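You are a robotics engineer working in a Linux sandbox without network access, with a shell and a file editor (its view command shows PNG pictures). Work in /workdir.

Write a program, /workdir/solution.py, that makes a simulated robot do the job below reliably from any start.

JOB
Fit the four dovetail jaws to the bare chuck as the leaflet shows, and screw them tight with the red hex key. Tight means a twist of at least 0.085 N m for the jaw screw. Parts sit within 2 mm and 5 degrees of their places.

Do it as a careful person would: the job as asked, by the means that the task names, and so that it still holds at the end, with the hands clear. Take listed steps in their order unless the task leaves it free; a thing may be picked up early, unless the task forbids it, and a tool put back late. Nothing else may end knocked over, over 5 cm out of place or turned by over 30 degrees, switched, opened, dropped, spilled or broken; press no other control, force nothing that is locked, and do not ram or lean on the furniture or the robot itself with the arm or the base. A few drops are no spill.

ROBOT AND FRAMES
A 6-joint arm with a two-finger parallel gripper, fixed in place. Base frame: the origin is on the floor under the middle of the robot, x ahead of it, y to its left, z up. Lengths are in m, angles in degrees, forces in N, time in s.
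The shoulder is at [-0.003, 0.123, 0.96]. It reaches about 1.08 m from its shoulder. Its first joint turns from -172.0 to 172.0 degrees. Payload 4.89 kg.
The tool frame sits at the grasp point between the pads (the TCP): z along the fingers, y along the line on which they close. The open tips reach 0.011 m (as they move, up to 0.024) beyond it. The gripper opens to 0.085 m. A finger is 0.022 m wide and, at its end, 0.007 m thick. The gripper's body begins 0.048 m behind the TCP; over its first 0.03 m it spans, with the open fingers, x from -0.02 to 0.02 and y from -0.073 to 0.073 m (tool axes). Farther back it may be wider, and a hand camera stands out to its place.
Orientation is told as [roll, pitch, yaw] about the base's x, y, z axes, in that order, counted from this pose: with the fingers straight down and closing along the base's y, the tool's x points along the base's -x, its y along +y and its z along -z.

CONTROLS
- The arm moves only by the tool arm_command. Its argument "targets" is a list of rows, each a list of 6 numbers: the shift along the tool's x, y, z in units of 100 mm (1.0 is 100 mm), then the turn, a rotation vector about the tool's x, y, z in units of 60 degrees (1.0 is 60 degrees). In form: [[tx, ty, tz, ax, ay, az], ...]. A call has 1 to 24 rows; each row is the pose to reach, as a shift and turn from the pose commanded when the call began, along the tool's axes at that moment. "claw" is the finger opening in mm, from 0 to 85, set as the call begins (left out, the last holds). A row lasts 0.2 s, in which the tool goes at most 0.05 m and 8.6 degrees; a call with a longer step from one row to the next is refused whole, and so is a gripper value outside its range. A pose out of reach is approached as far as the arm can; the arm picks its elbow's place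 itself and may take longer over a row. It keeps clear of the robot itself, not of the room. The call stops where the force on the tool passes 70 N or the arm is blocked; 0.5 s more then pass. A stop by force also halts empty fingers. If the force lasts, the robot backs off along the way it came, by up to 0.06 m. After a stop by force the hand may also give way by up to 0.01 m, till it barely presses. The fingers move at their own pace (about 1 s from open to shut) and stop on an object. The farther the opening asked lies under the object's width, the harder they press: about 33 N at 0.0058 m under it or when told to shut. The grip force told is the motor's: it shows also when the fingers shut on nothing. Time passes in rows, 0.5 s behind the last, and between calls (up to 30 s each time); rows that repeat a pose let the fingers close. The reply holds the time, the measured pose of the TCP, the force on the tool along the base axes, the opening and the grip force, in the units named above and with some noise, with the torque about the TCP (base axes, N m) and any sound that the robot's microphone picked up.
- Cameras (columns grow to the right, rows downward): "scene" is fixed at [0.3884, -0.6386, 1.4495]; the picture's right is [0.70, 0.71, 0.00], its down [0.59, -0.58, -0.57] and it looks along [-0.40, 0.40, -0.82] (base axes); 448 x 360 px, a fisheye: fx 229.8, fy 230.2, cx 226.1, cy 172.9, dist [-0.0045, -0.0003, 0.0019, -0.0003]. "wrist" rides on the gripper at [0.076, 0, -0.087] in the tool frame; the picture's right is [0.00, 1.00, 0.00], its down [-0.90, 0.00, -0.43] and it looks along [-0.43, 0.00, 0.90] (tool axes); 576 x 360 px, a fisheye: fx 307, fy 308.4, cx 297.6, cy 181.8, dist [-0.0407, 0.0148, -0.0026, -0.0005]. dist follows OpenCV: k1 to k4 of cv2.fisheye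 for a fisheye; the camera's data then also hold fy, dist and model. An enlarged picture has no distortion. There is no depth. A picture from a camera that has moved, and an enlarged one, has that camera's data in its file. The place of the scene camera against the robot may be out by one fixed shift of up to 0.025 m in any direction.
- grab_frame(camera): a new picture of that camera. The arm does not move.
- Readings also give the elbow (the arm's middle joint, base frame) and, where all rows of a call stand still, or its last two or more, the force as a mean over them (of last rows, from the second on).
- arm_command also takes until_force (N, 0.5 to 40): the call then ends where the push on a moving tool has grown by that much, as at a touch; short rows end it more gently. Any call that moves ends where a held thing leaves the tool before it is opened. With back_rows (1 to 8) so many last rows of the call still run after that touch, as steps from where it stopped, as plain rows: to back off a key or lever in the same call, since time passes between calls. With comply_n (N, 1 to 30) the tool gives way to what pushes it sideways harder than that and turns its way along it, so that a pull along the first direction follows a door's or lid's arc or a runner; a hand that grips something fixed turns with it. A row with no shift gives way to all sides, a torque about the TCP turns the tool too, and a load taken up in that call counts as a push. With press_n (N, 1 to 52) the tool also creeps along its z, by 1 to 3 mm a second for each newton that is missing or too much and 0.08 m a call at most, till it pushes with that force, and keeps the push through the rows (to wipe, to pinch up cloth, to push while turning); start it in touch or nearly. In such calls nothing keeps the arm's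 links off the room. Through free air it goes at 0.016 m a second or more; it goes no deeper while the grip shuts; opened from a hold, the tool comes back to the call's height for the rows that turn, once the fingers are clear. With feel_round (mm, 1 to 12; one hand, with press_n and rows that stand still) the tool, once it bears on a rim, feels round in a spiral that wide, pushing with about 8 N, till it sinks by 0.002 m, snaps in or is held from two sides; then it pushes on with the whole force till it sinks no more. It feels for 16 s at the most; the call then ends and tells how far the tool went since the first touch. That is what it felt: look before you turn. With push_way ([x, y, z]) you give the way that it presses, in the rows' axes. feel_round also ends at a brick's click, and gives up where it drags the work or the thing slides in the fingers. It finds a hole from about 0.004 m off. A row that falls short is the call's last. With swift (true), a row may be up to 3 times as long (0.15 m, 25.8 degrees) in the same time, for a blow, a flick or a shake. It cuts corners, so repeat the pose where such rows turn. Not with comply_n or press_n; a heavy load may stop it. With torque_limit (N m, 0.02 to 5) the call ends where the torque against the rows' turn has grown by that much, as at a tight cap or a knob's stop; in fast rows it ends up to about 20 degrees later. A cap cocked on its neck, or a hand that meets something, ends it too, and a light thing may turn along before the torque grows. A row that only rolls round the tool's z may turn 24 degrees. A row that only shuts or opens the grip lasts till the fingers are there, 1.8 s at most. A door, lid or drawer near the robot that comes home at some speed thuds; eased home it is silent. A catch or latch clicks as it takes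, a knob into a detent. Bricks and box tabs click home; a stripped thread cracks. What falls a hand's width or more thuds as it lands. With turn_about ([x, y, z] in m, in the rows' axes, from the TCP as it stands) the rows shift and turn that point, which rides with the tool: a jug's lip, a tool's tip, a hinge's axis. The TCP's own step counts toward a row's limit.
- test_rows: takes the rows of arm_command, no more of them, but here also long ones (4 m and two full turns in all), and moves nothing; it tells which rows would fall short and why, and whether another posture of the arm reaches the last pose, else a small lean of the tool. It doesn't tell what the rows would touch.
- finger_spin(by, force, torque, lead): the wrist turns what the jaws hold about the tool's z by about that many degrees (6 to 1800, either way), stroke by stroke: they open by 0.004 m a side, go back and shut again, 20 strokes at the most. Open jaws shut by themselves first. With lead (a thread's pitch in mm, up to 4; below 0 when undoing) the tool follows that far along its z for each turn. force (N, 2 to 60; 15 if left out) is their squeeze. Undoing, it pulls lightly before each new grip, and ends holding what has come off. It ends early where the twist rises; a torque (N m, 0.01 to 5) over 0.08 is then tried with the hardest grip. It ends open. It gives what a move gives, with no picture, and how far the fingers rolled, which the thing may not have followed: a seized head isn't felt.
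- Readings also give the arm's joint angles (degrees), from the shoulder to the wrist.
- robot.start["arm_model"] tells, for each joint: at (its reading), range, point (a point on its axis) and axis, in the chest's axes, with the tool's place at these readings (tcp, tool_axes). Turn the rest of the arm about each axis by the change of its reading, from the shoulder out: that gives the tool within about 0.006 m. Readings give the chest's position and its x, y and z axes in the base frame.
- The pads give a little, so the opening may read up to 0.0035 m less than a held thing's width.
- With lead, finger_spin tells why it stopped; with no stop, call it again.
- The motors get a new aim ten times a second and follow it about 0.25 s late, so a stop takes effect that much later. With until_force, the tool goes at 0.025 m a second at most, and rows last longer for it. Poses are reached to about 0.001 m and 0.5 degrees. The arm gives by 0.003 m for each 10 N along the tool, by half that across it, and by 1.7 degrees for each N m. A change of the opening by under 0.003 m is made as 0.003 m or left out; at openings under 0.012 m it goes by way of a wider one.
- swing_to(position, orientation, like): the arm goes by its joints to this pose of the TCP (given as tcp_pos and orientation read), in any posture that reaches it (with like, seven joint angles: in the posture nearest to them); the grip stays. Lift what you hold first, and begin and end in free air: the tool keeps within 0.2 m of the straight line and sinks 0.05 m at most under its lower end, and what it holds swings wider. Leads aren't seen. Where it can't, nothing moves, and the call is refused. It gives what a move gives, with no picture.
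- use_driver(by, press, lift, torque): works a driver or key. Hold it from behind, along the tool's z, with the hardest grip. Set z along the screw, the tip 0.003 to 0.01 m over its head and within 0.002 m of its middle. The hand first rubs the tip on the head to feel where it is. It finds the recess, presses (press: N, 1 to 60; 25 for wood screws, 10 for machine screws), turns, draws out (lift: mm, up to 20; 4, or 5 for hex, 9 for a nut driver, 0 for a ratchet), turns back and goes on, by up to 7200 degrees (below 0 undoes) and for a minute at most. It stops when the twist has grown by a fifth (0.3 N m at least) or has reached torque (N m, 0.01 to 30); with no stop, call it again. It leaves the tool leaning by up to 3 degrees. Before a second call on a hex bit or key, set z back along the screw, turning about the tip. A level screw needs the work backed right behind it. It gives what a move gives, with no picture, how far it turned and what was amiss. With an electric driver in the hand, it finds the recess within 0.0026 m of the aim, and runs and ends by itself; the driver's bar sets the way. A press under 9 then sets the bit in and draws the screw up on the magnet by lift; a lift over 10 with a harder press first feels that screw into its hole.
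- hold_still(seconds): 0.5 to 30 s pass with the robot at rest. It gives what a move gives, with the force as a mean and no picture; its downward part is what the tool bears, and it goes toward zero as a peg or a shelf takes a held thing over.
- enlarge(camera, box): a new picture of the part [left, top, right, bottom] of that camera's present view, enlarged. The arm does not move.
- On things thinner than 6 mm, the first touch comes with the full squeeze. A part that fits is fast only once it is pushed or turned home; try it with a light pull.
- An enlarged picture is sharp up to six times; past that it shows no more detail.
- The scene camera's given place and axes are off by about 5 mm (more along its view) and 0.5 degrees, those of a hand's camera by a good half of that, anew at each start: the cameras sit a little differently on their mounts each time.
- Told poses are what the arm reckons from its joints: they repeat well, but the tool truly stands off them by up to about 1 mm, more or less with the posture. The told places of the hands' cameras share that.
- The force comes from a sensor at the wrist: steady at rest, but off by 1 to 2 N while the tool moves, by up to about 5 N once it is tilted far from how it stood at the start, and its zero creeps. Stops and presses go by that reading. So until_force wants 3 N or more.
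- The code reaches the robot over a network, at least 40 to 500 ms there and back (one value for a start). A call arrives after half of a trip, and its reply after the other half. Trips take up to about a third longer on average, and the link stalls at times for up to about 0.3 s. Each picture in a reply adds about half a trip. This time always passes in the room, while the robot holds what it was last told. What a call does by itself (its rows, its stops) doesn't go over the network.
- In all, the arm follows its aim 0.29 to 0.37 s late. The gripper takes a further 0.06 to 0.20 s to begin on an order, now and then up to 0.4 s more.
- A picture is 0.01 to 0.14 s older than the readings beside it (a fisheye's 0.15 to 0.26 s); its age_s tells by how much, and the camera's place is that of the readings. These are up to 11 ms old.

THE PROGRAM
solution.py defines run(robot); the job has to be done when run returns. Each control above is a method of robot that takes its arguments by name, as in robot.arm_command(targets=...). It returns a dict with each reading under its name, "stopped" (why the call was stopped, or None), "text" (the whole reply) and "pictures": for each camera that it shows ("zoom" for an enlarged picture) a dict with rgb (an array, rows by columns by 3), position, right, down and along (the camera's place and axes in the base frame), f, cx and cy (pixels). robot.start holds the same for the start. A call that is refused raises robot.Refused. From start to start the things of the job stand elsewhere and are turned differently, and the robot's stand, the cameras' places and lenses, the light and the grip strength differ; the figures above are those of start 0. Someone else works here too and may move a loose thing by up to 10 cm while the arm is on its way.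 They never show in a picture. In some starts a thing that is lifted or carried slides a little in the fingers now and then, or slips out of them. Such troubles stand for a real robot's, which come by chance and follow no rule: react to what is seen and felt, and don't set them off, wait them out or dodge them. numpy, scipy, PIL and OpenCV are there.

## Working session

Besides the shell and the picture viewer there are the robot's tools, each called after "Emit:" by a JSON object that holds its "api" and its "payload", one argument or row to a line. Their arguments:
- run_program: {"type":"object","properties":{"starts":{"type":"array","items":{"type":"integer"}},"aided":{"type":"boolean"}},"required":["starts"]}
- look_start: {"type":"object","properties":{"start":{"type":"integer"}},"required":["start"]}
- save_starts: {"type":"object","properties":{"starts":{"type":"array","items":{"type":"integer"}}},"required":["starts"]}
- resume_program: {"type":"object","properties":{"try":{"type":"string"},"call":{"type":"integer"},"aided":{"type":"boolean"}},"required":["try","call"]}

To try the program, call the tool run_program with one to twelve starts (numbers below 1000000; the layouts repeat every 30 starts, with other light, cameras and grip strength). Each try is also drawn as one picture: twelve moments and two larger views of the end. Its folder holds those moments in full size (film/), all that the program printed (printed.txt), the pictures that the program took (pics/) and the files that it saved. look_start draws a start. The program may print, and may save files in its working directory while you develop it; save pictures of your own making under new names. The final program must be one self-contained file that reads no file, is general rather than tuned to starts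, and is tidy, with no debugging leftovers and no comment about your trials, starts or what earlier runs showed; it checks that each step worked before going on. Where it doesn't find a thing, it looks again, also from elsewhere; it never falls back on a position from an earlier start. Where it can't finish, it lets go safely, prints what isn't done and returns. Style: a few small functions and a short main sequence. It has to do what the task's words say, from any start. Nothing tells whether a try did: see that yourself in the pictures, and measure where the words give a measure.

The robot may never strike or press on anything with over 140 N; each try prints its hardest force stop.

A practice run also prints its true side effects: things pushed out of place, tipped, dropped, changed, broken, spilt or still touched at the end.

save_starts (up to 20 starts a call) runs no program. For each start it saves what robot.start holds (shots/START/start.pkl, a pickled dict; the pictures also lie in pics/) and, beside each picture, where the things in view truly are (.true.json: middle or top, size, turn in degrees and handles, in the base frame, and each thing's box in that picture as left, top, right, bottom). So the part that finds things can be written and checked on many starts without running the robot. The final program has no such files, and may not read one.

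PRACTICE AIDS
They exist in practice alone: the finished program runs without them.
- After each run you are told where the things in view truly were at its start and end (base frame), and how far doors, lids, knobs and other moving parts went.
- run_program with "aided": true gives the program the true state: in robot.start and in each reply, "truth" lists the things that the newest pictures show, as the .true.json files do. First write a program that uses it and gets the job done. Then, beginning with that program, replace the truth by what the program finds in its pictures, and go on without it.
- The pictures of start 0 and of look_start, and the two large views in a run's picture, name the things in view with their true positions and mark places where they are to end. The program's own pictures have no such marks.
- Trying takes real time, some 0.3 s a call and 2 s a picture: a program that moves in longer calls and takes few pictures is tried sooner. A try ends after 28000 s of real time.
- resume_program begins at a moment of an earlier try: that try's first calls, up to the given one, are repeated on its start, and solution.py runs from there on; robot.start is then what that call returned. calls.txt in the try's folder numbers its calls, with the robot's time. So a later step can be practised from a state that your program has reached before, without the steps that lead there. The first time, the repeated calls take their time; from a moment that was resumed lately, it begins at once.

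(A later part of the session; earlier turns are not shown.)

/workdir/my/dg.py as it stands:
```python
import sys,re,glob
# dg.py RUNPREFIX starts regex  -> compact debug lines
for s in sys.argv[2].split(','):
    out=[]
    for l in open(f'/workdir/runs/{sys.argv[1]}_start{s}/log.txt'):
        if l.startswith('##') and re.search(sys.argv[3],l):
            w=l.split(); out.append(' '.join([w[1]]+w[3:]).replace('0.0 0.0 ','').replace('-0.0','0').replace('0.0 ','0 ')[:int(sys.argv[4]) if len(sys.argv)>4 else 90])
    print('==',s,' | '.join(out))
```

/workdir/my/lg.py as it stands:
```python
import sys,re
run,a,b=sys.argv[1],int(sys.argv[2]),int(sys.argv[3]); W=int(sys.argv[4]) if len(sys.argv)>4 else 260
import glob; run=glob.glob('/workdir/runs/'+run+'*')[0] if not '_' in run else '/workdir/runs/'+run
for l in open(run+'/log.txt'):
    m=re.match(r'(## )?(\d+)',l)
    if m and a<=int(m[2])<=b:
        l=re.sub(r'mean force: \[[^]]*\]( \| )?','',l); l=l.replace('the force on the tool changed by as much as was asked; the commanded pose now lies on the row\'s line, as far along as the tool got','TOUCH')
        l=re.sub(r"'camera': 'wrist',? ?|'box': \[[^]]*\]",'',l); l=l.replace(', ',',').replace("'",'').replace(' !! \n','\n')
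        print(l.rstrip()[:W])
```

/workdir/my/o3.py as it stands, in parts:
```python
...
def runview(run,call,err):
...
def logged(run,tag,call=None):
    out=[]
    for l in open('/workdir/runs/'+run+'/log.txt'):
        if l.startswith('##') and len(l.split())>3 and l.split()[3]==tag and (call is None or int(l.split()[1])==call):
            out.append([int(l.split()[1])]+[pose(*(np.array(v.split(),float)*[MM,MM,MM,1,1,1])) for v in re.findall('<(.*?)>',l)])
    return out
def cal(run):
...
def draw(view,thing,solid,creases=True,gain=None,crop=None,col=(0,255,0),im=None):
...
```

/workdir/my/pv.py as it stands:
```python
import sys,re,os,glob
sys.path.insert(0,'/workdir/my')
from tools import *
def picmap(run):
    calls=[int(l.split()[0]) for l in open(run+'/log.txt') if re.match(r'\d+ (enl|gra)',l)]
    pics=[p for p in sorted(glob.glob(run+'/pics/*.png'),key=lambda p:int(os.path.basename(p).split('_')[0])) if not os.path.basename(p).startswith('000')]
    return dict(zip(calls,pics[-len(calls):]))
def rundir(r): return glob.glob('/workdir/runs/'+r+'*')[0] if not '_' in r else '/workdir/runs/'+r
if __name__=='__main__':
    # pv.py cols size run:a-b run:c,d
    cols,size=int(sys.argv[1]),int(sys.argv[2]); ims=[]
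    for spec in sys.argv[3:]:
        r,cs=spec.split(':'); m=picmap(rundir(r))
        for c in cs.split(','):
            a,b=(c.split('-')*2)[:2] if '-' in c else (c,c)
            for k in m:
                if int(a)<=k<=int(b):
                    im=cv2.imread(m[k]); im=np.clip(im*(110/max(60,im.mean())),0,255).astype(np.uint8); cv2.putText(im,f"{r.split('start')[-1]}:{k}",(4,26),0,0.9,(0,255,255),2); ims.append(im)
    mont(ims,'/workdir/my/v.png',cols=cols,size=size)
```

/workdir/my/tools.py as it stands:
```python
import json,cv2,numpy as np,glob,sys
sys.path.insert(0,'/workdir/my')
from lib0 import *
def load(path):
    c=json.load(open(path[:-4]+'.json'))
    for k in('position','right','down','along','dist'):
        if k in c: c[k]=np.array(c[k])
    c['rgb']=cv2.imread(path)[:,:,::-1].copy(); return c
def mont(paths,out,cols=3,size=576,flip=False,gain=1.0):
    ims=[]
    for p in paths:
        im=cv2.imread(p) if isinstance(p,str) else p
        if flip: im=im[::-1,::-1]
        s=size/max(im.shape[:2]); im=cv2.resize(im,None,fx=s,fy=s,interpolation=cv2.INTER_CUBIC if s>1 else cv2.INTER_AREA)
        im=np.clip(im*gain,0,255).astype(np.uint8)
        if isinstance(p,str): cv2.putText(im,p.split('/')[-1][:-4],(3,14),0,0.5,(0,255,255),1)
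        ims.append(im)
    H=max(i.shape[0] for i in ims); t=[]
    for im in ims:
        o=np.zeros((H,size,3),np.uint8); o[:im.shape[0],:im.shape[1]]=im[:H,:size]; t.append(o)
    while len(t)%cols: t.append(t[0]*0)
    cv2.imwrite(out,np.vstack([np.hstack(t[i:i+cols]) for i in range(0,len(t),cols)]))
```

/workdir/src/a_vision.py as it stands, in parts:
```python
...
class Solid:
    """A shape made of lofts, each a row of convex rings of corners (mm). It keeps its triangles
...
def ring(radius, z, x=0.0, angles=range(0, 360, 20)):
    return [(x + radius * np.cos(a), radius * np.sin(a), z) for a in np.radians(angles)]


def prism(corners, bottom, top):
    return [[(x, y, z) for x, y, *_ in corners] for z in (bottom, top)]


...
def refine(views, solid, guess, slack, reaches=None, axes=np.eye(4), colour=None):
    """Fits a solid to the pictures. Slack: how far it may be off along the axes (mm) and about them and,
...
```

Emit:
{"api": "run_program", "payload": {
  "starts": [16,46,30,33,34,35,38,39,41,42,44,48],
  "aided": true
}}

```text
start 16: the program ran to its end; ended at 350 s after 206 calls; force stops 4, the hardest at 108 N; side effects: none; picture: runs/020_start16/film.png
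truly, at the start (base frame, m): dovetail jaw middle [0.391, 0.391, 0.753], turned 98.0 degrees; dovetail jaw middle [0.414, 0.477, 0.753], turned -135.0 degrees; dovetail jaw middle [0.321, 0.566, 0.753], turned -80.0 degrees; dovetail jaw middle [0.39, 0.696, 0.753], turned 65.0 degrees; jaw screw middle [0.506, 0.323, 0.774], turned -140.0 degrees; jaw screw middle [0.541, 0.353, 0.774], turned -140.0 degrees; jaw screw middle [0.576, 0.382, 0.774], turned -140.0 degrees; jaw screw middle [0.612, 0.412, 0.774], turned -140.0 degrees; postal carton left bottom flap middle [0.753, 0.089, 0.748], turned to 0.0 degrees (shut 90.0, open 0.0); purpleheart ring box middle [0.64, 0.166, 0.76], turned -45.0 degrees; postal carton front bottom flap middle [0.772, 0.064, 0.742], turned to 0.0 degrees (shut 90.0, open 0.0); walnut napkin ring middle [0.7, 0.226, 0.756], turned -45.0 degrees; postal carton left wall middle [0.813, 0.149, 0.748], turned to 2.0 degrees (shut 90.0, open 0.0); miniature volcano bowl middle [0.58, 0.226, 0.751], turned -25.0 degrees; postal carton back bottom flap middle [0.878, -0.042, 0.751], turned to 0.0 degrees (shut 90.0, open 0.0); cherry egg cup middle [0.64, 0.286, 0.76], turned -45.0 degrees
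truly, at the end (base frame, m): dovetail jaw middle [0.391, 0.391, 0.753], turned 101.0 degrees; dovetail jaw middle [0.426, 0.478, 0.753], turned -103.0 degrees; dovetail jaw middle [0.228, 0.567, 0.749], turned 155.0 degrees; dovetail jaw middle [0.233, 0.609, 0.759], turned -93.0 degrees; jaw screw middle [0.41, 0.663, 0.744], turned -112.0 degrees; jaw screw middle [0.548, 0.461, 0.744], turned -107.0 degrees; red hex key middle [0.653, 0.448, 0.797], turned -50.0 degrees; screw rack middle [0.576, 0.382, 0.758], turned -50.0 degrees; address label middle [0.778, 0.354, 0.815], turned -45.0 degrees; cherry egg cup middle [0.64, 0.286, 0.76], turned -45.0 degrees; label feeder middle [0.796, 0.372, 0.777], turned -45.0 degrees; chuck jaws leaflet middle [0.704, 0.717, 0.873], turned -40.0 degrees; miniature volcano bowl middle [0.58, 0.226, 0.751], turned -25.0 degrees; walnut napkin ring middle [0.7, 0.226, 0.756], turned -45.0 degrees; purpleheart ring box middle [0.64, 0.166, 0.76], turned -45.0 degrees; postal carton left top flap middle [0.873, 0.209, 0.748], turned to 0.0 degrees (shut 90.0, open 0.0)
truly, parts that move: postal carton left bottom flap turns from 90 (shut) to 0 (open) degrees: 0 at the start, 0 to 0 on the way, 0 at the end; postal carton front bottom flap turns from 90 (shut) to 0 (open) degrees: 0 at the start, 0 to 0 on the way, 0 at the end; postal carton left wall turns from 90 (shut) to 0 (open) degrees: 2 at the start, 2 to 2 on the way, 2 at the end; postal carton back bottom flap turns from 90 (shut) to 0 (open) degrees: 0 at the start, 0 to 0 on the way, 0 at the end; postal carton left top flap turns from 90 (shut) to 0 (open) degrees: 0 at the start, 0 to 0 on the way, 0 at the end

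start 46: the program ran to its end; ended at 299 s after 215 calls; force stops 0; side effects: none; picture: runs/020_start46/film.png
truly, at the start (base frame, m): dovetail jaw middle [0.391, 0.391, 0.753], turned 98.0 degrees; dovetail jaw middle [0.414, 0.477, 0.753], turned -135.0 degrees; dovetail jaw middle [0.321, 0.566, 0.753], turned -80.0 degrees; dovetail jaw middle [0.39, 0.696, 0.753], turned 65.0 degrees; jaw screw middle [0.506, 0.323, 0.774], turned -140.0 degrees; jaw screw middle [0.541, 0.353, 0.774], turned -140.0 degrees; jaw screw middle [0.576, 0.382, 0.774], turned -140.0 degrees; jaw screw middle [0.612, 0.412, 0.774], turned -140.0 degrees; miniature volcano bowl middle [0.58, 0.226, 0.751], turned -25.0 degrees; purpleheart ring box middle [0.64, 0.166, 0.76], turned -45.0 degrees; cherry egg cup middle [0.64, 0.286, 0.76], turned -45.0 degrees; walnut napkin ring middle [0.7, 0.226, 0.756], turned -45.0 degrees; red hex key middle [0.653, 0.447, 0.797], turned -50.0 degrees; screw rack middle [0.576, 0.382, 0.758], turned -50.0 degrees; address label middle [0.778, 0.354, 0.815], turned -45.0 degrees; postal carton left bottom flap middle [0.753, 0.089, 0.748], turned to 0.0 degrees (shut 90.0, open 0.0)
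truly, at the end (base frame, m): dovetail jaw middle [0.414, 0.477, 0.753], turned -135.0 degrees; dovetail jaw middle [0.522, 0.511, 0.829], turned -45.0 degrees; dovetail jaw middle [0.39, 0.696, 0.753], turned 65.0 degrees; chuck jaws leaflet middle [0.704, 0.717, 0.873], turned -40.0 degrees; red hex key middle [0.653, 0.447, 0.797], turned -50.0 degrees; screw rack middle [0.576, 0.382, 0.758], turned -50.0 degrees
truly, parts that move: postal carton left bottom flap turns from 90 (shut) to 0 (open) degrees: 0 at the start, 0 to 0 on the way, 0 at the end
Trying again: the hand met something.
Trying again: the hand met something.
Trying again: the hand met something.
Trying again: the hand met something.
Trying again: the hand met something.
Trying again: the hand met something.
Trying again: the hand met something.
Trying again: the hand met something.
Trying again: the hand met something.
Trying again: the hand met something.
Trying again: the hand met something.
Trying again: the hand met something.
Trying again: the hand met something.
Trying again: the hand met something.
Traceback (most recent call last):
  File "solution.py", line 917, in run
    _run(_Spy(robot))
    ~~~~^^^^^^^^^^^^^
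  File "solution.py", line 951, in _run
    persist(bench, seat, jaw_is_fitted, fit_jaw)
    ~~~~~~~^^^^^^^^^^^^^^^^^^^^^^^^^^^^^^^^^^^^^
  File "solution.py", line 845, in persist
    raise Mishap("it failed again and again")
<run_path>.Mishap: it failed again and again

start 30: the program ran to its end; ended at 514 s after 281 calls; force stops 0; side effects: none; picture: runs/020_start30/film.png
truly, at the start (base frame, m): dovetail jaw middle [0.899, 0.194, 0.753], turned 128.0 degrees; dovetail jaw middle [0.606, 0.268, 0.753], turned -4.0 degrees; dovetail jaw middle [0.816, 0.347, 0.753], turned -83.0 degrees; dovetail jaw middle [0.723, 0.309, 0.753], turned -171.0 degrees; jaw screw middle [0.626, 0.031, 0.774], turned 174.0 degrees; jaw screw middle [0.672, 0.027, 0.774], turned 174.0 degrees; jaw screw middle [0.764, 0.017, 0.774], turned 174.0 degrees; red hex key middle [0.817, 0.012, 0.797], turned -96.0 degrees; cherry egg cup middle [0.705, -0.1, 0.76], turned -90.0 degrees; miniature volcano bowl middle [0.62, -0.1, 0.751], turned -70.0 degrees; purpleheart ring box middle [0.62, -0.185, 0.76], turned -90.0 degrees; address label middle [0.85, -0.15, 0.815], turned -90.0 degrees; walnut napkin ring middle [0.705, -0.185, 0.756], turned -90.0 degrees; screw rack middle [0.718, 0.022, 0.758], turned -96.0 degrees; label feeder middle [0.876, -0.15, 0.777], turned -90.0 degrees; postal carton left bottom flap middle [0.645, -0.32, 0.748], turned to 0.0 degrees (shut 90.0, open 0.0)
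truly, at the end (base frame, m): dovetail jaw middle [0.747, 0.175, 0.829], turned -179.0 degrees; dovetail jaw middle [0.78, 0.207, 0.829], turned 91.0 degrees; dovetail jaw middle [0.78, 0.142, 0.829], turned -90.0 degrees; dovetail jaw middle [0.813, 0.175, 0.829], turned 0.0 degrees; jaw screw middle [0.635, 0.101, 0.744], turned 163.0 degrees; jaw screw middle [0.758, 0.3, 0.744], turned 174.0 degrees; jaw screw middle [0.777, 0.102, 0.757], turned -118.0 degrees; cherry egg cup middle [0.707, -0.1, 0.76], turned -89.0 degrees; red hex key middle [0.715, -0.064, 0.748], turned 103.0 degrees; screw rack middle [0.718, 0.022, 0.758], turned -96.0 degrees; address label middle [0.85, -0.15, 0.815], turned -90.0 degrees; walnut napkin ring middle [0.705, -0.185, 0.756], turned -90.0 degrees; miniature volcano bowl middle [0.583, -0.118, 0.751], turned -53.0 degrees; purpleheart ring box middle [0.62, -0.185, 0.76], turned -90.0 degrees; label feeder middle [0.876, -0.15, 0.777], turned -90.0 degrees; postal carton left wall middle [0.73, -0.32, 0.748], turned to 2.0 degrees (shut 90.0, open 0.0)
truly, parts that move: postal carton left bottom flap turns from 90 (shut) to 0 (open) degrees: 0 at the start, 0 to 0 on the way, 0 at the end; postal carton left wall turns from 90 (shut) to 0 (open) degrees: 2 at the start, 2 to 2 on the way, 2 at the end

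start 33: the program ran to its end; ended at 428 s after 260 calls; force stops 0; side effects: none; picture: runs/020_start33/film.png
truly, at the start (base frame, m): dovetail jaw middle [0.685, -0.046, 0.753], turned 101.0 degrees; dovetail jaw middle [0.658, 0.232, 0.753], turned -116.0 degrees; dovetail jaw middle [0.992, 0.078, 0.753], turned 14.0 degrees; dovetail jaw middle [0.815, 0.234, 0.753], turned -141.0 degrees; miniature volcano bowl middle [0.67, -0.2, 0.751], turned -70.0 degrees; purpleheart ring box middle [0.67, -0.285, 0.76], turned -90.0 degrees
truly, at the end (base frame, m): dovetail jaw middle [0.83, 0.107, 0.829], turned 90.0 degrees; dovetail jaw middle [0.83, 0.042, 0.829], turned -90.0 degrees; dovetail jaw middle [0.921, 0.156, 0.753], turned 83.0 degrees; dovetail jaw middle [0.862, 0.075, 0.829], turned 0.0 degrees; jaw screw middle [0.829, 0.024, 0.757], turned -45.0 degrees; jaw screw middle [0.819, 0.009, 0.757], turned -169.0 degrees; jaw screw middle [0.907, 0.072, 0.744], turned 101.0 degrees; jaw screw middle [0.913, -0.042, 0.779], turned -165.0 degrees; red hex key middle [0.99, -0.033, 0.797], turned -78.0 degrees; screw rack middle [0.892, -0.053, 0.758], turned -78.0 degrees; cherry egg cup middle [0.755, -0.2, 0.76], turned -90.0 degrees; address label middle [0.9, -0.25, 0.815], turned -90.0 degrees; chuck jaws leaflet middle [1.13, 0.084, 0.873], turned -90.0 degrees; miniature volcano bowl middle [0.67, -0.2, 0.751], turned -70.0 degrees; label feeder middle [0.926, -0.25, 0.777], turned -90.0 degrees; walnut napkin ring middle [0.755, -0.285, 0.756], turned -90.0 degrees
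truly, parts that move: postal carton left bottom flap turns from 90 (shut) to 0 (open) degrees: 0 at the start, 0 to 0 on the way, 0 at the end; postal carton left wall turns from 90 (shut) to 0 (open) degrees: 2 at the start, 2 to 2 on the way, 2 at the end; postal carton front bottom flap turns from 90 (shut) to 0 (open) degrees: 0 at the start, 0 to 0 on the way, 0 at the end; postal carton left top flap turns from 90 (shut) to 0 (open) degrees: 0 at the start, 0 to 0 on the way, 0 at the end
Trying again: the fingers did not close on the jaw.

start 34: the program ran to its end; ended at 250 s after 171 calls; force stops 0; side effects: cj jaw2 on the floor; picture: runs/020_start34/film.png
truly, at the start (base frame, m): dovetail jaw middle [0.77, 0.229, 0.753], turned 154.0 degrees; dovetail jaw middle [0.898, 0.094, 0.753], turned -26.0 degrees; dovetail jaw middle [0.658, 0.094, 0.753], turned -5.0 degrees; dovetail jaw middle [0.583, 0.242, 0.753], turned -11.0 degrees; jaw screw middle [0.597, -0.08, 0.774], turned -171.0 degrees; jaw screw middle [0.643, -0.073, 0.774], turned -171.0 degrees; jaw screw middle [0.688, -0.066, 0.774], turned -171.0 degrees; screw rack middle [0.688, -0.066, 0.758], turned -81.0 degrees; red hex key middle [0.787, -0.051, 0.797], turned -81.0 degrees
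truly, at the end (base frame, m): 
truly, parts that move: postal carton left wall turns from 90 (shut) to 0 (open) degrees: 2 at the start, 2 to 2 on the way, 2 at the end; postal carton left bottom flap turns from 90 (shut) to 0 (open) degrees: 0 at the start, 0 to 0 on the way, 0 at the end; postal carton left top flap turns from 90 (shut) to 0 (open) degrees: 0 at the start, 0 to 0 on the way, 0 at the end

start 35: the program ran to its end; ended at 74 s after 40 calls; force stops 0; side effects: none; picture: runs/020_start35/film.png
truly, at the start (base frame, m): dovetail jaw middle [0.779, 0.361, 0.753], turned -119.0 degrees; dovetail jaw middle [0.587, 0.318, 0.753], turned 15.0 degrees; dovetail jaw middle [0.626, 0.086, 0.753], turned -131.0 degrees; dovetail jaw middle [0.87, 0.364, 0.753], turned -2.0 degrees; purpleheart ring box middle [0.62, -0.135, 0.76], turned -90.0 degrees; postal carton left bottom flap middle [0.645, -0.27, 0.748], turned to 0.0 degrees (shut 90.0, open 0.0); postal carton front bottom flap middle [0.641, -0.3, 0.742], turned to 0.0 degrees (shut 90.0, open 0.0); miniature volcano bowl middle [0.62, -0.05, 0.751], turned -70.0 degrees; walnut napkin ring middle [0.705, -0.135, 0.756], turned -90.0 degrees; postal carton back bottom flap middle [0.641, -0.45, 0.751], turned to 0.0 degrees (shut 90.0, open 0.0); postal carton left wall middle [0.73, -0.27, 0.748], turned to 2.0 degrees (shut 90.0, open 0.0)
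truly, at the end (base frame, m): dovetail jaw middle [0.587, 0.318, 0.753], turned 15.0 degrees; dovetail jaw middle [0.626, 0.086, 0.753], turned -131.0 degrees; postal carton back bottom flap middle [0.641, -0.45, 0.751], turned to 0.0 degrees (shut 90.0, open 0.0)
truly, parts that move: postal carton left bottom flap turns from 90 (shut) to 0 (open) degrees: 0 at the start, 0 to 0 on the way, 0 at the end; postal carton front bottom flap turns from 90 (shut) to 0 (open) degrees: 0 at the start, 0 to 0 on the way, 0 at the end; postal carton back bottom flap turns from 90 (shut) to 0 (open) degrees: 0 at the start, 0 to 0 on the way, 0 at the end; postal carton left wall turns from 90 (shut) to 0 (open) degrees: 2 at the start, 2 to 2 on the way, 2 at the end; postal carton back wall turns from 90 (shut) to 0 (open) degrees: 178 at the start, 178 to 178 on the way, 178 at the end
Traceback (most recent call last):
  File "solution.py", line 917, in run
    _run(_Spy(robot))
    ~~~~^^^^^^^^^^^^^
  File "solution.py", line 948, in _run
    bench = Bench(hand, calibrate(hand, find_chuck(hand)))
                                        ~~~~~~~~~~^^^^^^
  File "solution.py", line 450, in find_chuck
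    raise Mishap("the chuck is not to be seen")
<run_path>.Mishap: the chuck is not to be seen

start 38: the program ran to its end; ended at 395 s after 231 calls; force stops 0; side effects: cj jaw2 on the floor; picture: runs/020_start38/film.png
truly, at the start (base frame, m): dovetail jaw middle [0.883, 0.236, 0.753], turned 9.0 degrees; dovetail jaw middle [0.892, 0.054, 0.753], turned 162.0 degrees; dovetail jaw middle [0.576, 0.19, 0.753], turned 175.0 degrees; dovetail jaw middle [0.73, 0.32, 0.753], turned 119.0 degrees; jaw screw middle [0.671, -0.05, 0.774], turned 178.0 degrees; jaw screw middle [0.717, -0.051, 0.774], turned 178.0 degrees
truly, at the end (base frame, m): dovetail jaw middle [0.78, 0.093, 0.829], turned -89.0 degrees; dovetail jaw middle [0.947, 0.135, 0.753], turned -137.0 degrees; dovetail jaw middle [-0.078, -0.628, 0.013], turned 4.0 degrees; dovetail jaw middle [0.819, 0.278, 0.749], turned 64.0 degrees; jaw screw middle [0.672, -0.051, 0.774], turned 179.0 degrees; jaw screw middle [0.763, -0.052, 0.774], turned 180.0 degrees; jaw screw middle [0.78, 0.042, 0.744], turned 60.0 degrees; red hex key middle [0.913, 0.084, 0.748], turned 57.0 degrees; chuck jaws leaflet middle [1.076, 0.118, 0.873], turned -84.0 degrees; screw rack middle [0.763, -0.053, 0.758], turned -92.0 degrees; address label middle [0.85, -0.2, 0.815], turned -90.0 degrees; label feeder middle [0.876, -0.2, 0.777], turned -90.0 degrees; cherry egg cup middle [0.705, -0.15, 0.76], turned -90.0 degrees; miniature volcano bowl middle [0.62, -0.15, 0.751], turned -70.0 degrees; walnut napkin ring middle [0.705, -0.235, 0.756], turned -90.0 degrees
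truly, parts that move: postal carton left top flap turns from 90 (shut) to 0 (open) degrees: 0 at the start, 0 to 0 on the way, 0 at the end; postal carton left wall turns from 90 (shut) to 0 (open) degrees: 2 at the start, 2 to 2 on the way, 2 at the end; postal carton front top flap turns from 90 (shut) to 0 (open) degrees: 0 at the start, 0 to 0 on the way, 0 at the end; postal carton left bottom flap turns from 90 (shut) to 0 (open) degrees: 0 at the start, 0 to 0 on the way, 0 at the end

start 39: the program ran to its end; ended at 445 s after 281 calls; force stops 0; side effects: none; picture: runs/020_start39/film.png
truly, at the start (base frame, m): dovetail jaw middle [0.547, 0.18, 0.753], turned -125.0 degrees; dovetail jaw middle [0.569, 0.321, 0.753], turned -157.0 degrees; dovetail jaw middle [0.636, 0.229, 0.753], turned 143.0 degrees; dovetail jaw middle [0.787, 0.396, 0.753], turned -162.0 degrees; jaw screw middle [0.634, 0.009, 0.774], turned -161.0 degrees; jaw screw middle [0.677, 0.024, 0.774], turned -161.0 degrees; miniature volcano bowl middle [0.57, -0.1, 0.751], turned -70.0 degrees; cherry egg cup middle [0.655, -0.1, 0.76], turned -90.0 degrees; purpleheart ring box middle [0.57, -0.185, 0.76], turned -90.0 degrees; walnut napkin ring middle [0.655, -0.185, 0.756], turned -90.0 degrees; screw rack middle [0.721, 0.039, 0.758], turned -71.0 degrees; address label middle [0.8, -0.15, 0.815], turned -90.0 degrees; red hex key middle [0.815, 0.072, 0.797], turned -71.0 degrees; postal carton left bottom flap middle [0.595, -0.32, 0.748], turned to 0.0 degrees (shut 90.0, open 0.0); label feeder middle [0.826, -0.15, 0.777], turned -90.0 degrees; postal carton left wall middle [0.68, -0.32, 0.748], turned to 2.0 degrees (shut 90.0, open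 0.0)
truly, at the end (base frame, m): dovetail jaw middle [0.73, 0.142, 0.829], turned -89.0 degrees; dovetail jaw middle [0.73, 0.208, 0.829], turned 89.0 degrees; dovetail jaw middle [0.697, 0.175, 0.829], turned -180.0 degrees; dovetail jaw middle [0.763, 0.175, 0.829], turned 0.0 degrees; jaw screw middle [0.714, 0.085, 0.749], turned -170.0 degrees; jaw screw middle [0.725, 0.088, 0.744], turned -168.0 degrees; jaw screw middle [0.764, 0.054, 0.774], turned -163.0 degrees; red hex key middle [0.814, 0.074, 0.797], turned -73.0 degrees; screw rack middle [0.72, 0.039, 0.758], turned -71.0 degrees; chuck jaws leaflet middle [1.019, 0.15, 0.873], turned -83.0 degrees; address label middle [0.8, -0.15, 0.815], turned -90.0 degrees; label feeder middle [0.826, -0.15, 0.777], turned -90.0 degrees; cherry egg cup middle [0.655, -0.1, 0.76], turned -90.0 degrees; miniature volcano bowl middle [0.57, -0.1, 0.751], turned -70.0 degrees; walnut napkin ring middle [0.655, -0.185, 0.756], turned -90.0 degrees; purpleheart ring box middle [0.57, -0.185, 0.76], turned -90.0 degrees
truly, parts that move: postal carton left bottom flap turns from 90 (shut) to 0 (open) degrees: 0 at the start, 0 to 0 on the way, 0 at the end; postal carton left wall turns from 90 (shut) to 0 (open) degrees: 2 at the start, 2 to 2 on the way, 2 at the end; postal carton left top flap turns from 90 (shut) to 0 (open) degrees: 0 at the start, 0 to 0 on the way, 0 at the end

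start 41: the program ran to its end; ended at 411 s after 281 calls; force stops 0; side effects: none; picture: runs/020_start41/film.png
truly, at the start (base frame, m): dovetail jaw middle [0.625, 0.235, 0.753], turned 3.0 degrees; dovetail jaw middle [0.657, 0.039, 0.753], turned -21.0 degrees; dovetail jaw middle [0.902, 0.124, 0.753], turned 125.0 degrees; dovetail jaw middle [0.742, 0.222, 0.753], turned 147.0 degrees
truly, at the end (base frame, m): dovetail jaw middle [0.813, 0.075, 0.829], turned 0.0 degrees; dovetail jaw middle [0.78, 0.042, 0.829], turned -90.0 degrees; dovetail jaw middle [0.748, 0.074, 0.829], turned -179.0 degrees; dovetail jaw middle [0.78, 0.107, 0.829], turned 90.0 degrees; jaw screw middle [0.718, -0.108, 0.774], turned -179.0 degrees; jaw screw middle [0.915, -0.014, 0.744], turned -52.0 degrees; jaw screw middle [0.796, -0.109, 0.779], turned 121.0 degrees; jaw screw middle [0.818, -0.04, 0.749], turned -129.0 degrees; red hex key middle [0.592, 0.011, 0.748], turned -99.0 degrees; miniature volcano bowl middle [0.62, -0.2, 0.751], turned -70.0 degrees; cherry egg cup middle [0.705, -0.2, 0.76], turned -90.0 degrees; screw rack middle [0.809, -0.114, 0.758], turned -93.0 degrees; purpleheart ring box middle [0.62, -0.285, 0.76], turned -90.0 degrees; walnut napkin ring middle [0.705, -0.285, 0.756], turned -90.0 degrees; address label middle [0.85, -0.25, 0.815], turned -90.0 degrees; label feeder middle [0.876, -0.25, 0.777], turned -90.0 degrees
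truly, parts that move: postal carton left top flap turns from 90 (shut) to 0 (open) degrees: 0 at the start, 0 to 0 on the way, 0 at the end; postal carton left wall turns from 90 (shut) to 0 (open) degrees: 2 at the start, 2 to 2 on the way, 2 at the end

start 42: the program ran to its end; ended at 313 s after 223 calls; force stops 0; side effects: none; picture: runs/020_start42/film.png
truly, at the start (base frame, m): dovetail jaw middle [0.568, 0.048, 0.753], turned -11.0 degrees; dovetail jaw middle [0.819, 0.179, 0.753], turned 12.0 degrees; dovetail jaw middle [0.638, 0.28, 0.753], turned 53.0 degrees; dovetail jaw middle [0.54, 0.144, 0.753], turned -19.0 degrees; jaw screw middle [0.551, -0.051, 0.774], turned 175.0 degrees; jaw screw middle [0.597, -0.055, 0.774], turned 175.0 degrees; red hex key middle [0.742, -0.067, 0.797], turned -95.0 degrees; screw rack middle [0.642, -0.059, 0.758], turned -95.0 degrees; cherry egg cup middle [0.605, -0.15, 0.76], turned -90.0 degrees; miniature volcano bowl middle [0.52, -0.15, 0.751], turned -70.0 degrees; address label middle [0.75, -0.2, 0.815], turned -90.0 degrees; purpleheart ring box middle [0.52, -0.235, 0.76], turned -90.0 degrees; walnut napkin ring middle [0.605, -0.235, 0.756], turned -90.0 degrees; label feeder middle [0.776, -0.2, 0.777], turned -90.0 degrees
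truly, at the end (base frame, m): dovetail jaw middle [0.574, 0.17, 0.749], turned -89.0 degrees; dovetail jaw middle [0.841, 0.376, 0.757], turned 62.0 degrees; dovetail jaw middle [0.559, 0.233, 0.757], turned -52.0 degrees; dovetail jaw middle [0.517, 0.161, 0.753], turned -4.0 degrees; jaw screw middle [0.664, 0.046, 0.748], turned -131.0 degrees; jaw screw middle [0.638, 0.002, 0.744], turned -172.0 degrees; jaw screw middle [0.699, 0.046, 0.748], turned -62.0 degrees; red hex key middle [0.91, 0.191, 0.761], turned -103.0 degrees; chuck jaws leaflet middle [1.025, 0.092, 0.873], turned -91.0 degrees; screw rack middle [0.642, -0.059, 0.758], turned -95.0 degrees; address label middle [0.75, -0.2, 0.815], turned -90.0 degrees; label feeder middle [0.776, -0.2, 0.777], turned -90.0 degrees
truly, parts that move: postal carton left bottom flap turns from 90 (shut) to 0 (open) degrees: 0 at the start, 0 to 0 on the way, 0 at the end; postal carton left wall turns from 90 (shut) to 0 (open) degrees: 2 at the start, 2 to 2 on the way, 2 at the end; postal carton left top flap turns from 90 (shut) to 0 (open) degrees: 0 at the start, 0 to 0 on the way, 0 at the end; postal carton front bottom flap turns from 90 (shut) to 0 (open) degrees: 0 at the start, 0 to 0 on the way, 0 at the end

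start 44: the program ran to its end; ended at 403 s after 272 calls; force stops 0; side effects: none; picture: runs/020_start44/film.png
truly, at the start (base frame, m): dovetail jaw middle [0.735, 0.223, 0.753], turned -9.0 degrees; dovetail jaw middle [0.587, 0.302, 0.753], turned -148.0 degrees; dovetail jaw middle [0.679, 0.334, 0.753], turned -145.0 degrees; dovetail jaw middle [0.761, 0.098, 0.753], turned -45.0 degrees; jaw screw middle [0.481, -0.046, 0.774], turned -166.0 degrees; jaw screw middle [0.526, -0.035, 0.774], turned -166.0 degrees; jaw screw middle [0.57, -0.023, 0.774], turned -166.0 degrees; jaw screw middle [0.615, -0.012, 0.774], turned -166.0 degrees; red hex key middle [0.667, 0.002, 0.797], turned -76.0 degrees; screw rack middle [0.57, -0.023, 0.758], turned -76.0 degrees; cherry egg cup middle [0.555, -0.15, 0.76], turned -90.0 degrees; miniature volcano bowl middle [0.47, -0.15, 0.751], turned -70.0 degrees
truly, at the end (base frame, m): dovetail jaw middle [0.662, 0.125, 0.829], turned 0.0 degrees; dovetail jaw middle [0.63, 0.157, 0.829], turned 90.0 degrees; dovetail jaw middle [0.631, 0.322, 0.76], turned 119.0 degrees; dovetail jaw middle [0.63, 0.092, 0.829], turned -90.0 degrees; jaw screw middle [0.565, 0.03, 0.749], turned 127.0 degrees; jaw screw middle [0.579, 0.018, 0.744], turned 151.0 degrees; jaw screw middle [0.568, -0.023, 0.774], turned -165.0 degrees; jaw screw middle [0.627, 0.104, 0.851], turned 126.0 degrees; red hex key middle [0.665, 0.003, 0.797], turned -87.0 degrees; screw rack middle [0.568, -0.024, 0.758], turned -76.0 degrees; cherry egg cup middle [0.555, -0.15, 0.76], turned -90.0 degrees; miniature volcano bowl middle [0.47, -0.15, 0.751], turned -70.0 degrees; address label middle [0.7, -0.2, 0.815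], turned -90.0 degrees; label feeder middle [0.726, -0.2, 0.777], turned -90.0 degrees; walnut napkin ring middle [0.555, -0.235, 0.756], turned -90.0 degrees; purpleheart ring box middle [0.47, -0.235, 0.76], turned -90.0 degrees
truly, parts that move: postal carton left wall turns from 90 (shut) to 0 (open) degrees: 2 at the start, 2 to 2 on the way, 2 at the end; postal carton left bottom flap turns from 90 (shut) to 0 (open) degrees: 0 at the start, 0 to 0 on the way, 0 at the end
Trying again: the fingers did not close on the jaw.

start 48: the program ran to its end; ended at 330 s after 250 calls; force stops 0; side effects: none; picture: runs/020_start48/film.png
truly, at the start (base frame, m): dovetail jaw middle [0.817, 0.191, 0.753], turned -171.0 degrees; dovetail jaw middle [0.578, 0.154, 0.753], turned -42.0 degrees; dovetail jaw middle [0.598, 0.409, 0.753], turned 114.0 degrees; dovetail jaw middle [0.719, 0.368, 0.753], turned -111.0 degrees; jaw screw middle [0.557, 0.043, 0.774], turned -176.0 degrees; jaw screw middle [0.603, 0.046, 0.774], turned -176.0 degrees; jaw screw middle [0.649, 0.049, 0.774], turned -176.0 degrees; jaw screw middle [0.695, 0.053, 0.774], turned -176.0 degrees; address label middle [0.75, -0.1, 0.815], turned -90.0 degrees; red hex key middle [0.749, 0.057, 0.797], turned -86.0 degrees; cherry egg cup middle [0.605, -0.05, 0.76], turned -90.0 degrees; walnut napkin ring middle [0.605, -0.135, 0.756], turned -90.0 degrees; label feeder middle [0.776, -0.1, 0.777], turned -90.0 degrees; screw rack middle [0.649, 0.049, 0.758], turned -86.0 degrees; miniature volcano bowl middle [0.52, -0.05, 0.751], turned -70.0 degrees; purpleheart ring box middle [0.52, -0.135, 0.76], turned -90.0 degrees
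truly, at the end (base frame, m):
```

```bash
cd /workdir; python3 my/dg.py 020 16,46,35 'MISHAP|find_chuck|calib|limits|DROP' 70 | cut -c1-900; grep -n "force" runs/020_start16/log.txt | grep -v until_force | grep "!!.*stop" | cut -c1-260 | head -5; python3 my/dg.py 020 46 'plan' 170 | cut -c1-400
```

```text
== 16 12 find_chuck 0.659 0.777 <501.3 534.9 818.0 44.9> | 23 calibrate 0.755 <498.6 533.8 818.0 45.0> <3.2 -1.3 -1.6 --0.2> | 26 limits 0.340 (080 0.176) | 56 DROP jaw <345.9 588.1 865.9 0.4 0.2 -74.6> | 56 MISHAP the thing slipped out of the fingers | 68 DROP jaw <431.3 594.2 866.0 0.4 0.4 7.2> | 68 MISHAP the thing slipped out of the fingers | 79 MISHAP the jaw slipped out of the fingers | 92 DROP jaw <437.7 499.9 780.1 -135.2> | 92 MISHAP the thing slipped out of the fingers | 107 MISHAP the screw slipped out of the fingers | 122 DROP screw <532.3 455.2 886.4 0.2 -0.6 79.4> | 122 MISHAP the thing slipped out of the fingers | 134 DROP screw <541.2 352.5 865.1 0 -0.5 39.8> | 134 MISHAP the thing slipped out of the fingers | 149 DROP screw <478.1 469.5 886.3 0 0.2 -136.3> | 149 MISHAP the thing slipped out of the fingers | 165 DROP key <652.9 447.8 945.1 0.8 0.7 130.1> | 165 MISHAP the 
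== 46 4 find_chuck 0.741 0.724 <492.7 541.7 818.0 44.8> | 15 calibrate 0.751 <498.3 533.8 818.0 44.9> <-5.5 -1.1 5.2 0.4 -0.2 0. | 18 limits 0.340 (081 0.176) | 96 MISHAP the hand met something | 108 MISHAP the hand met something | 120 MISHAP the hand met something | 133 MISHAP the hand met something | 135 MISHAP the hand met something | 137 MISHAP the hand met something | 149 MISHAP the hand met something | 161 MISHAP the hand met something | 174 MISHAP the hand met something | 176 MISHAP the hand met something | 178 MISHAP the hand met something | 190 MISHAP the hand met something | 202 MISHAP the hand met something | 214 MISHAP the hand met something
== 35 6 find_chuck 0.527 0.056 <676.9 -63.7 818.0 45.9> | 13 find_chuck 0.500 0.071 <658.2 -914.0 818.0 61.8> | 20 find_chuck 0.523 0.101 <864.2 -666.0 818.0 29.9> | 21 find_chuck 0.501 0.096 <691.9 -91.3 818.0 85.3> | 28 find_chuck 0.512 0.065 <857.5 -664.3 818.0 35.6> | 31 find_chuck 0.507 0.102 <858.7 -670.7 818.0 39.7> | 40 find_chuck 0.516 0.071 <861.8 -668.2 818.0 34.7>
236:183 arm {'n': 10} t305.3 p[0.2604, 0.5635, 0.9255] o[-5.6, 6.2, -47.6] F[-0.6, -0.2, -1.5] T[0.02, -0.14, 0.0] w0.0852 g0.0 j6 101.3 !! stops so far: 1, the hardest at 72 N | stopped in row 8: the force on the tool passed its limit at 72 N (the readings ar
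240:185 arm {'n': 16} t311.2 p[0.2269, 0.5602, 0.9139] o[8.0, 2.2, 1.9] F[-0.4, 0.5, -1.7] T[-0.07, -0.09, -0.03] w0.0852 g0.1 j6 56.0 !! stops so far: 2, the hardest at 91 N | stopped in row 8: the force on the tool passed its limit at 91 N (the readings are 
242:186 arm {'n': 5} t312.8 p[0.2319, 0.5681, 0.9123] o[10.8, 3.7, -1.8] F[0.2, 0.4, -1.6] T[-0.03, -0.01, 0.0] w0.0852 g0.0 j6 59.1 !! stops so far: 3, the hardest at 108 N | stopped in row 4: the force on the tool passed its limit at 108 N (the readings are 
244:187 arm {'n': 8} t315.1 p[0.2553, 0.5835, 0.9208] o[5.3, 0.9, 23.2] F[3.4, -6.9, 0.6] T[0.33, 0.09, 0.04] w0.0816 g0.1 j6 33.9 !! stops so far: 4, the hardest at 108 N | stopped in row 7: the force on the tool passed its limit at 80 N (the readings are fro
== 46 32 plan jaw 1.145 <316.2 598.5 740 -79.9> <23.8 0 38.8 18-90.0> 24 | 63 plan jaw 1.085 <396.0 359.0 740 98.3> <23.8 0 38.8 -1890.0> 24 | 94 plan jaw 1.264 <377.8 666.1 740 65.1> <23.8 0 38.8 -1890.0> 24 | 106 plan jaw 1.264 <377.8 666.1 740 65.2> <23.8 0 38.8 -1890.0> 24 | 118 plan jaw 1.264 <377.9 666.1 740 65.2> <23.8 0 38.8 -1890.0> 24 | 130 plan jaw 1.264 <377.6 666.4 740 65.2> <23.8 0 3
```

```bash
cd /workdir; for r in runs/014_* runs/019_* runs/020_*; do echo -n "${r##*start}:$(grep -h ' limits ' $r/log.txt | cut -d' ' -f5-7) | "; done; echo; python3 my/pv.py 3 520 020_start16:26 020_start46:18,97 020_start35:1,3,5 ; python3 - <<'E'
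import cv2,numpy as np
im=cv2.imread('/workdir/my/v.png'); cv2.imwrite('/workdir/my/v.png',np.vstack([im[:330],im[520:850]]))
E
python3 my/lg.py 020_start46 94 96 170; python3 my/lg.py 020_start35 1 10 130
```

```text
0:0.264 (0.000 0.184)
0.264 (0.000 0.184) | 1:0.264 (-0.083 0.200)
0.264 (-0.083 0.200)
0.264 (-0.080 0.200)
0.264 (-0.083 0.200)
0.264 (-0.084 0.200) | 13:0.264 (0.091 0.224)
0.264 (0.093 0.224) | 2:0.264 (-0.048 0.216)
0.264 (-0.042 0.216)
0.264 (-0.038 0.216)
0.264 (-0.042 0.212)
0.264 (-0.032 0.216)
0.264 (-0.040 0.216) | 3:0.264 (0.000 0.204)
0.264 (0.000 0.204)
0.264 (0.000 0.204)
0.264 (0.000 0.204) | 5:0.264 (0.000 0.240)
0.264 (0.000 0.240) | 7:0.264 (0.000 0.240)
0.264 (0.000 0.240) | 9:0.264 (-0.111 0.188)
0.264 (-0.111 0.188) | 10:0.264 (0.062 0.208) | 11:0.264 (-0.056 0.220) | 12:0.264 (0.000 0.248) | 14:0.264 (-0.065 0.228) | 15:0.264 (-0.048 0.208) | 16: | 17:0.264 (0.000 0.212) | 18:0.264 (0.077 0.200) | 19:0.264 (-0.022 0.196) | 4:0.264 (0.000 0.224) | 6:0.264 (-0.059 0.212) | 8:0.264 (-0.100 0.196) | 16:0.340 (-0.080 0.176) | 30:0.264 (0.000 0.180) | 33:0.264 (0.000 0.200) | 34:0.264 (0.000 0.228) | 35: | 38:0.264 (-0.100 0.196) | 39:0.264 (-0.111 0.188) | 41:0.264 (-0.057 0.220) | 42:0.264 (0.000 0.248) | 44:0.264 (-0.069 0.228) | 46:0.340 (-0.081 0.176) | 48:0.264 (0.074 0.200) | 
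94 enl {} jaw [0.475,0.557,0.829] y135.0 t0 z[0.815,0.842]; jaw [0.414,0.477,0.753] y-135.0 t0 z[0.74,0.767]; jaw [0.522,0.511,0.829] y-45.0 t0 z[0.815,0.842]; jaw [0.39,
## 94 t148 inspect far 0.234 <-5.3 0.1 0.0 0.0 0.0 0.4> False
## 94 t148 plan jaw 1.264 <377.8 666.1 740.0 0.0 0.0 65.1> <23.8 0.0 38.8 -180.0 0.0 90.0> 24
95 arm {claw: 39,n: 1} t149.4 p[0.5294,0.565,0.9143] o[0.0,0.0,45.0] F[-0.4,0.2,0.3] T[-0.07,-0.06,0.01] w0.0393 g0.0 j6 -5.3
96 arm {n: 10} t152.2 p[0.3899,0.6848,0.9028] o[0.9,1.2,-24.1] F[8.0,-10.8,-3.9] T[0.87,0.53,0.54] w0.0393 g0.1 j6 77.8
## 96 t152 MISHAP the hand met something
1 gra {} jaw [0.779,0.361,0.753] y-119.0 t0 z[0.74,0.767]; jaw [0.587,0.318,0.753] y15.0 t0 z[0.74,0.767]; jaw [0.626,0.086,0.753]
2 arm {claw: 85,n: 4} t1.6 p[0.4405,-0.2356,1.15] o[0.0,-0.1,0.0] F[-0.2,-0.5,0.1] T[0.07,-0.01,0.0] w0.0851 g0.0 j6 -49.2
3 gra {} jaw [0.779,0.361,0.753] y-119.0 t0 z[0.74,0.767]; jaw [0.587,0.318,0.753] y15.0 t0 z[0.74,0.767]; jaw [0.626,0.086,0.753]
4 arm {claw: 85,n: 6} t5.5 p[0.4405,-0.2357,1.1499] o[0.0,0.0,34.9] F[0.3,-0.2,-0.2] T[0.04,0.05,0.0] w0.0851 g0.0 j6 -84.1
5 gra {} jaw [0.779,0.361,0.753] y-119.0 t0 z[0.74,0.767]; jaw [0.587,0.318,0.753] y15.0 t0 z[0.74,0.767]; jaw [0.626,0.086,0.753]
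6 enl {} jaw [0.779,0.361,0.753] y-119.0 t0 z[0.74,0.767]; jaw [0.587,0.318,0.753] y15.0 t0 z[0.74,0.767]; jaw [0.626,0.086,0.753]
## 6 t6 find_chuck 0.527 0.056 <676.9 -63.7 818.0 0.0 0.0 45.9>
7 arm {claw: 85,n: 10} t10.3 p[0.4404,-0.2357,1.15] o[0.0,-0.1,-34.8] F[0.1,-0.5,-0.6] T[0.1,0.0,0.02] w0.0851 g0.1 j6 -14.4
8 gra {} jaw [0.779,0.361,0.753] y-119.0 t0 z[0.74,0.767]; jaw [0.587,0.318,0.753] y15.0 t0 z[0.74,0.767]; jaw [0.626,0.086,0.753]
9 arm {claw: 85,n: 15} t16.0 p[0.4405,-0.2357,1.1499] o[0.1,0.0,70.1] F[0.7,-0.5,0.7] T[0.07,0.1,0.0] w0.0851 g0.1 j6 -119.3
10 gra {} jaw [0.779,0.361,0.753] y-119.0 t0 z[0.74,0.767]; jaw [0.587,0.318,0.753] y15.0 t0 z[0.74,0.767]; jaw [0.626,0.086,0.753
```

View /workdir/my/v.png

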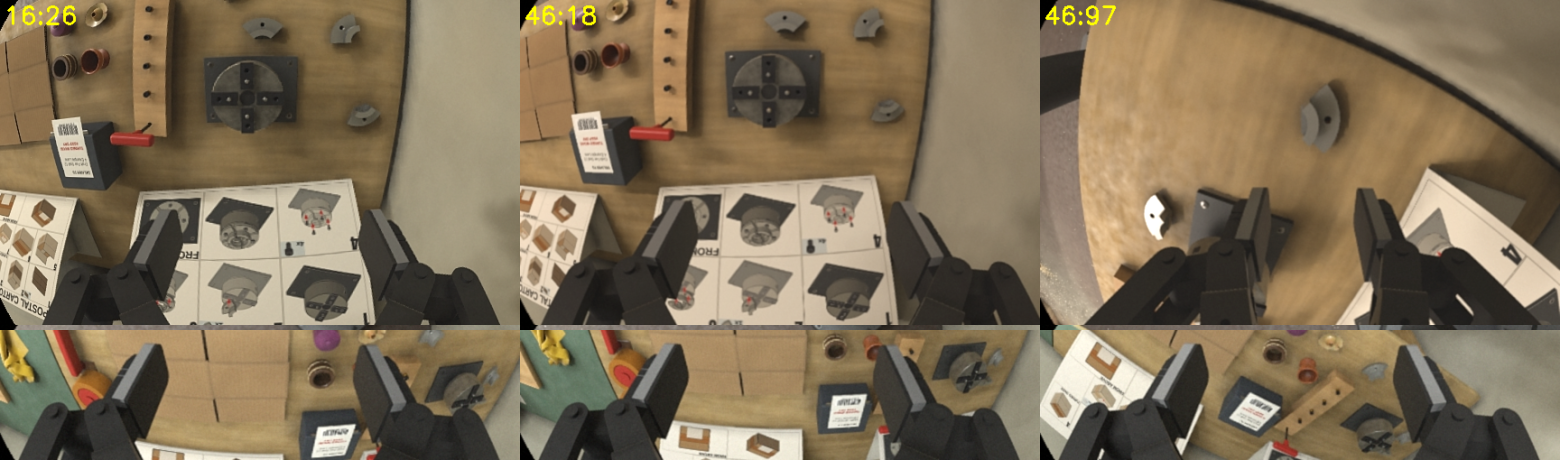

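```bash
cd /workdir/my; cat > t23.py <<'E'
from o3 import *
def rect(x0,x1,y0,y1): return [(x0,y0),(x1,y0),(x1,y1),(x0,y1)]
def calls(R): return [int(l.split()[0]) for l in open('/workdir/runs/'+R+'/log.txt') if re.match(r'\d+ gra',l)]
for R in ('020_start30','020_start41'):
    ch,err=cal(R); c0=logged(R,'calibrate')[0][0]
    C=[int(l.split()[0]) for l in open('/workdir/runs/'+R+'/log.txt') if re.match(r'\d+ (enl|gra)',l)]
    V=[runview(R,k,err) for k in [k for k in C if k<=c0][-5:-3]+calls(R)[-10::2]]
    out=[]
    for name,mk,rng in (('hx',lambda h:Solid([[(x,y,-73) for x,y in rect(-h,h,-72,72)]]),range(52,62)),('hy',lambda h:Solid([[(x,y,-73) for x,y in rect(-56,56,-h,h)]]),range(66,78)),
       ('pz',lambda h:Solid([[(x,y,-h) for x,y in rect(-55,55,-70,70)]]),range(68,79)),('r',lambda r:Solid([ring(r,-5,0,range(0,360,10)),ring(r,-4.9,0,range(0,360,10))]),range(47,55))):
        out.append(name+' '+' '.join(f"{h}:{refine(V,mk(h),ch,(.1,.1,.1),(1,1)).share:.2f}" for h in rng))
    print('\n'.join(out))
ims=[]
for R,c in (('020_start30',None),):
    ch,err=cal(R); c0=logged(R,'calibrate')[0][0]
    C=[int(l.split()[0]) for l in open('/workdir/runs/'+R+'/log.txt') if re.match(r'\d+ (enl|gra)',l)]
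    S=Solid(prism(rect(-55,55,-70,70),-78,-73),[ring(50,-73),ring(50,-5)])
    for k in [k for k in C if k<=c0][-5:-3]+[C[2]]: ims.append(draw(runview(R,k,err),ch,S))
mont(ims,'/workdir/my/v.png',cols=3,size=500)
E
OMP_NUM_THREADS=2 python3 t23.py
```

```text
hx 52:0.13 53:0.28 54:0.38 55:0.38 56:0.39 57:0.27 58:0.21 59:0.17 60:0.10 61:0.09
hy 66:0.31 67:0.32 68:0.32 69:0.32 70:0.31 71:0.32 72:0.39 73:0.42 74:0.49 75:0.54 76:0.52 77:0.48
pz 68:0.26 69:0.26 70:0.26 71:0.33 72:0.32 73:0.32 74:0.25 75:0.27 76:0.27 77:0.28 78:0.32
r 47:0.09 48:0.09 49:0.22 50:0.32 51:0.18 52:0.18 53:0.23 54:0.22
hx 52:0.04 53:0.20 54:0.22 55:0.26 56:0.34 57:0.20 58:0.13 59:0.11 60:0.04 61:0.04
hy 66:0.33 67:0.33 68:0.34 69:0.33 70:0.33 71:0.33 72:0.34 73:0.41 74:0.54 75:0.57 76:0.56 77:0.45
pz 68:0.19 69:0.22 70:0.26 71:0.26 72:0.25 73:0.24 74:0.26 75:0.30 76:0.32 77:0.33 78:0.32
r 47:0.07 48:0.10 49:0.26 50:0.32 51:0.15 52:0.18 53:0.19 54:0.17
```

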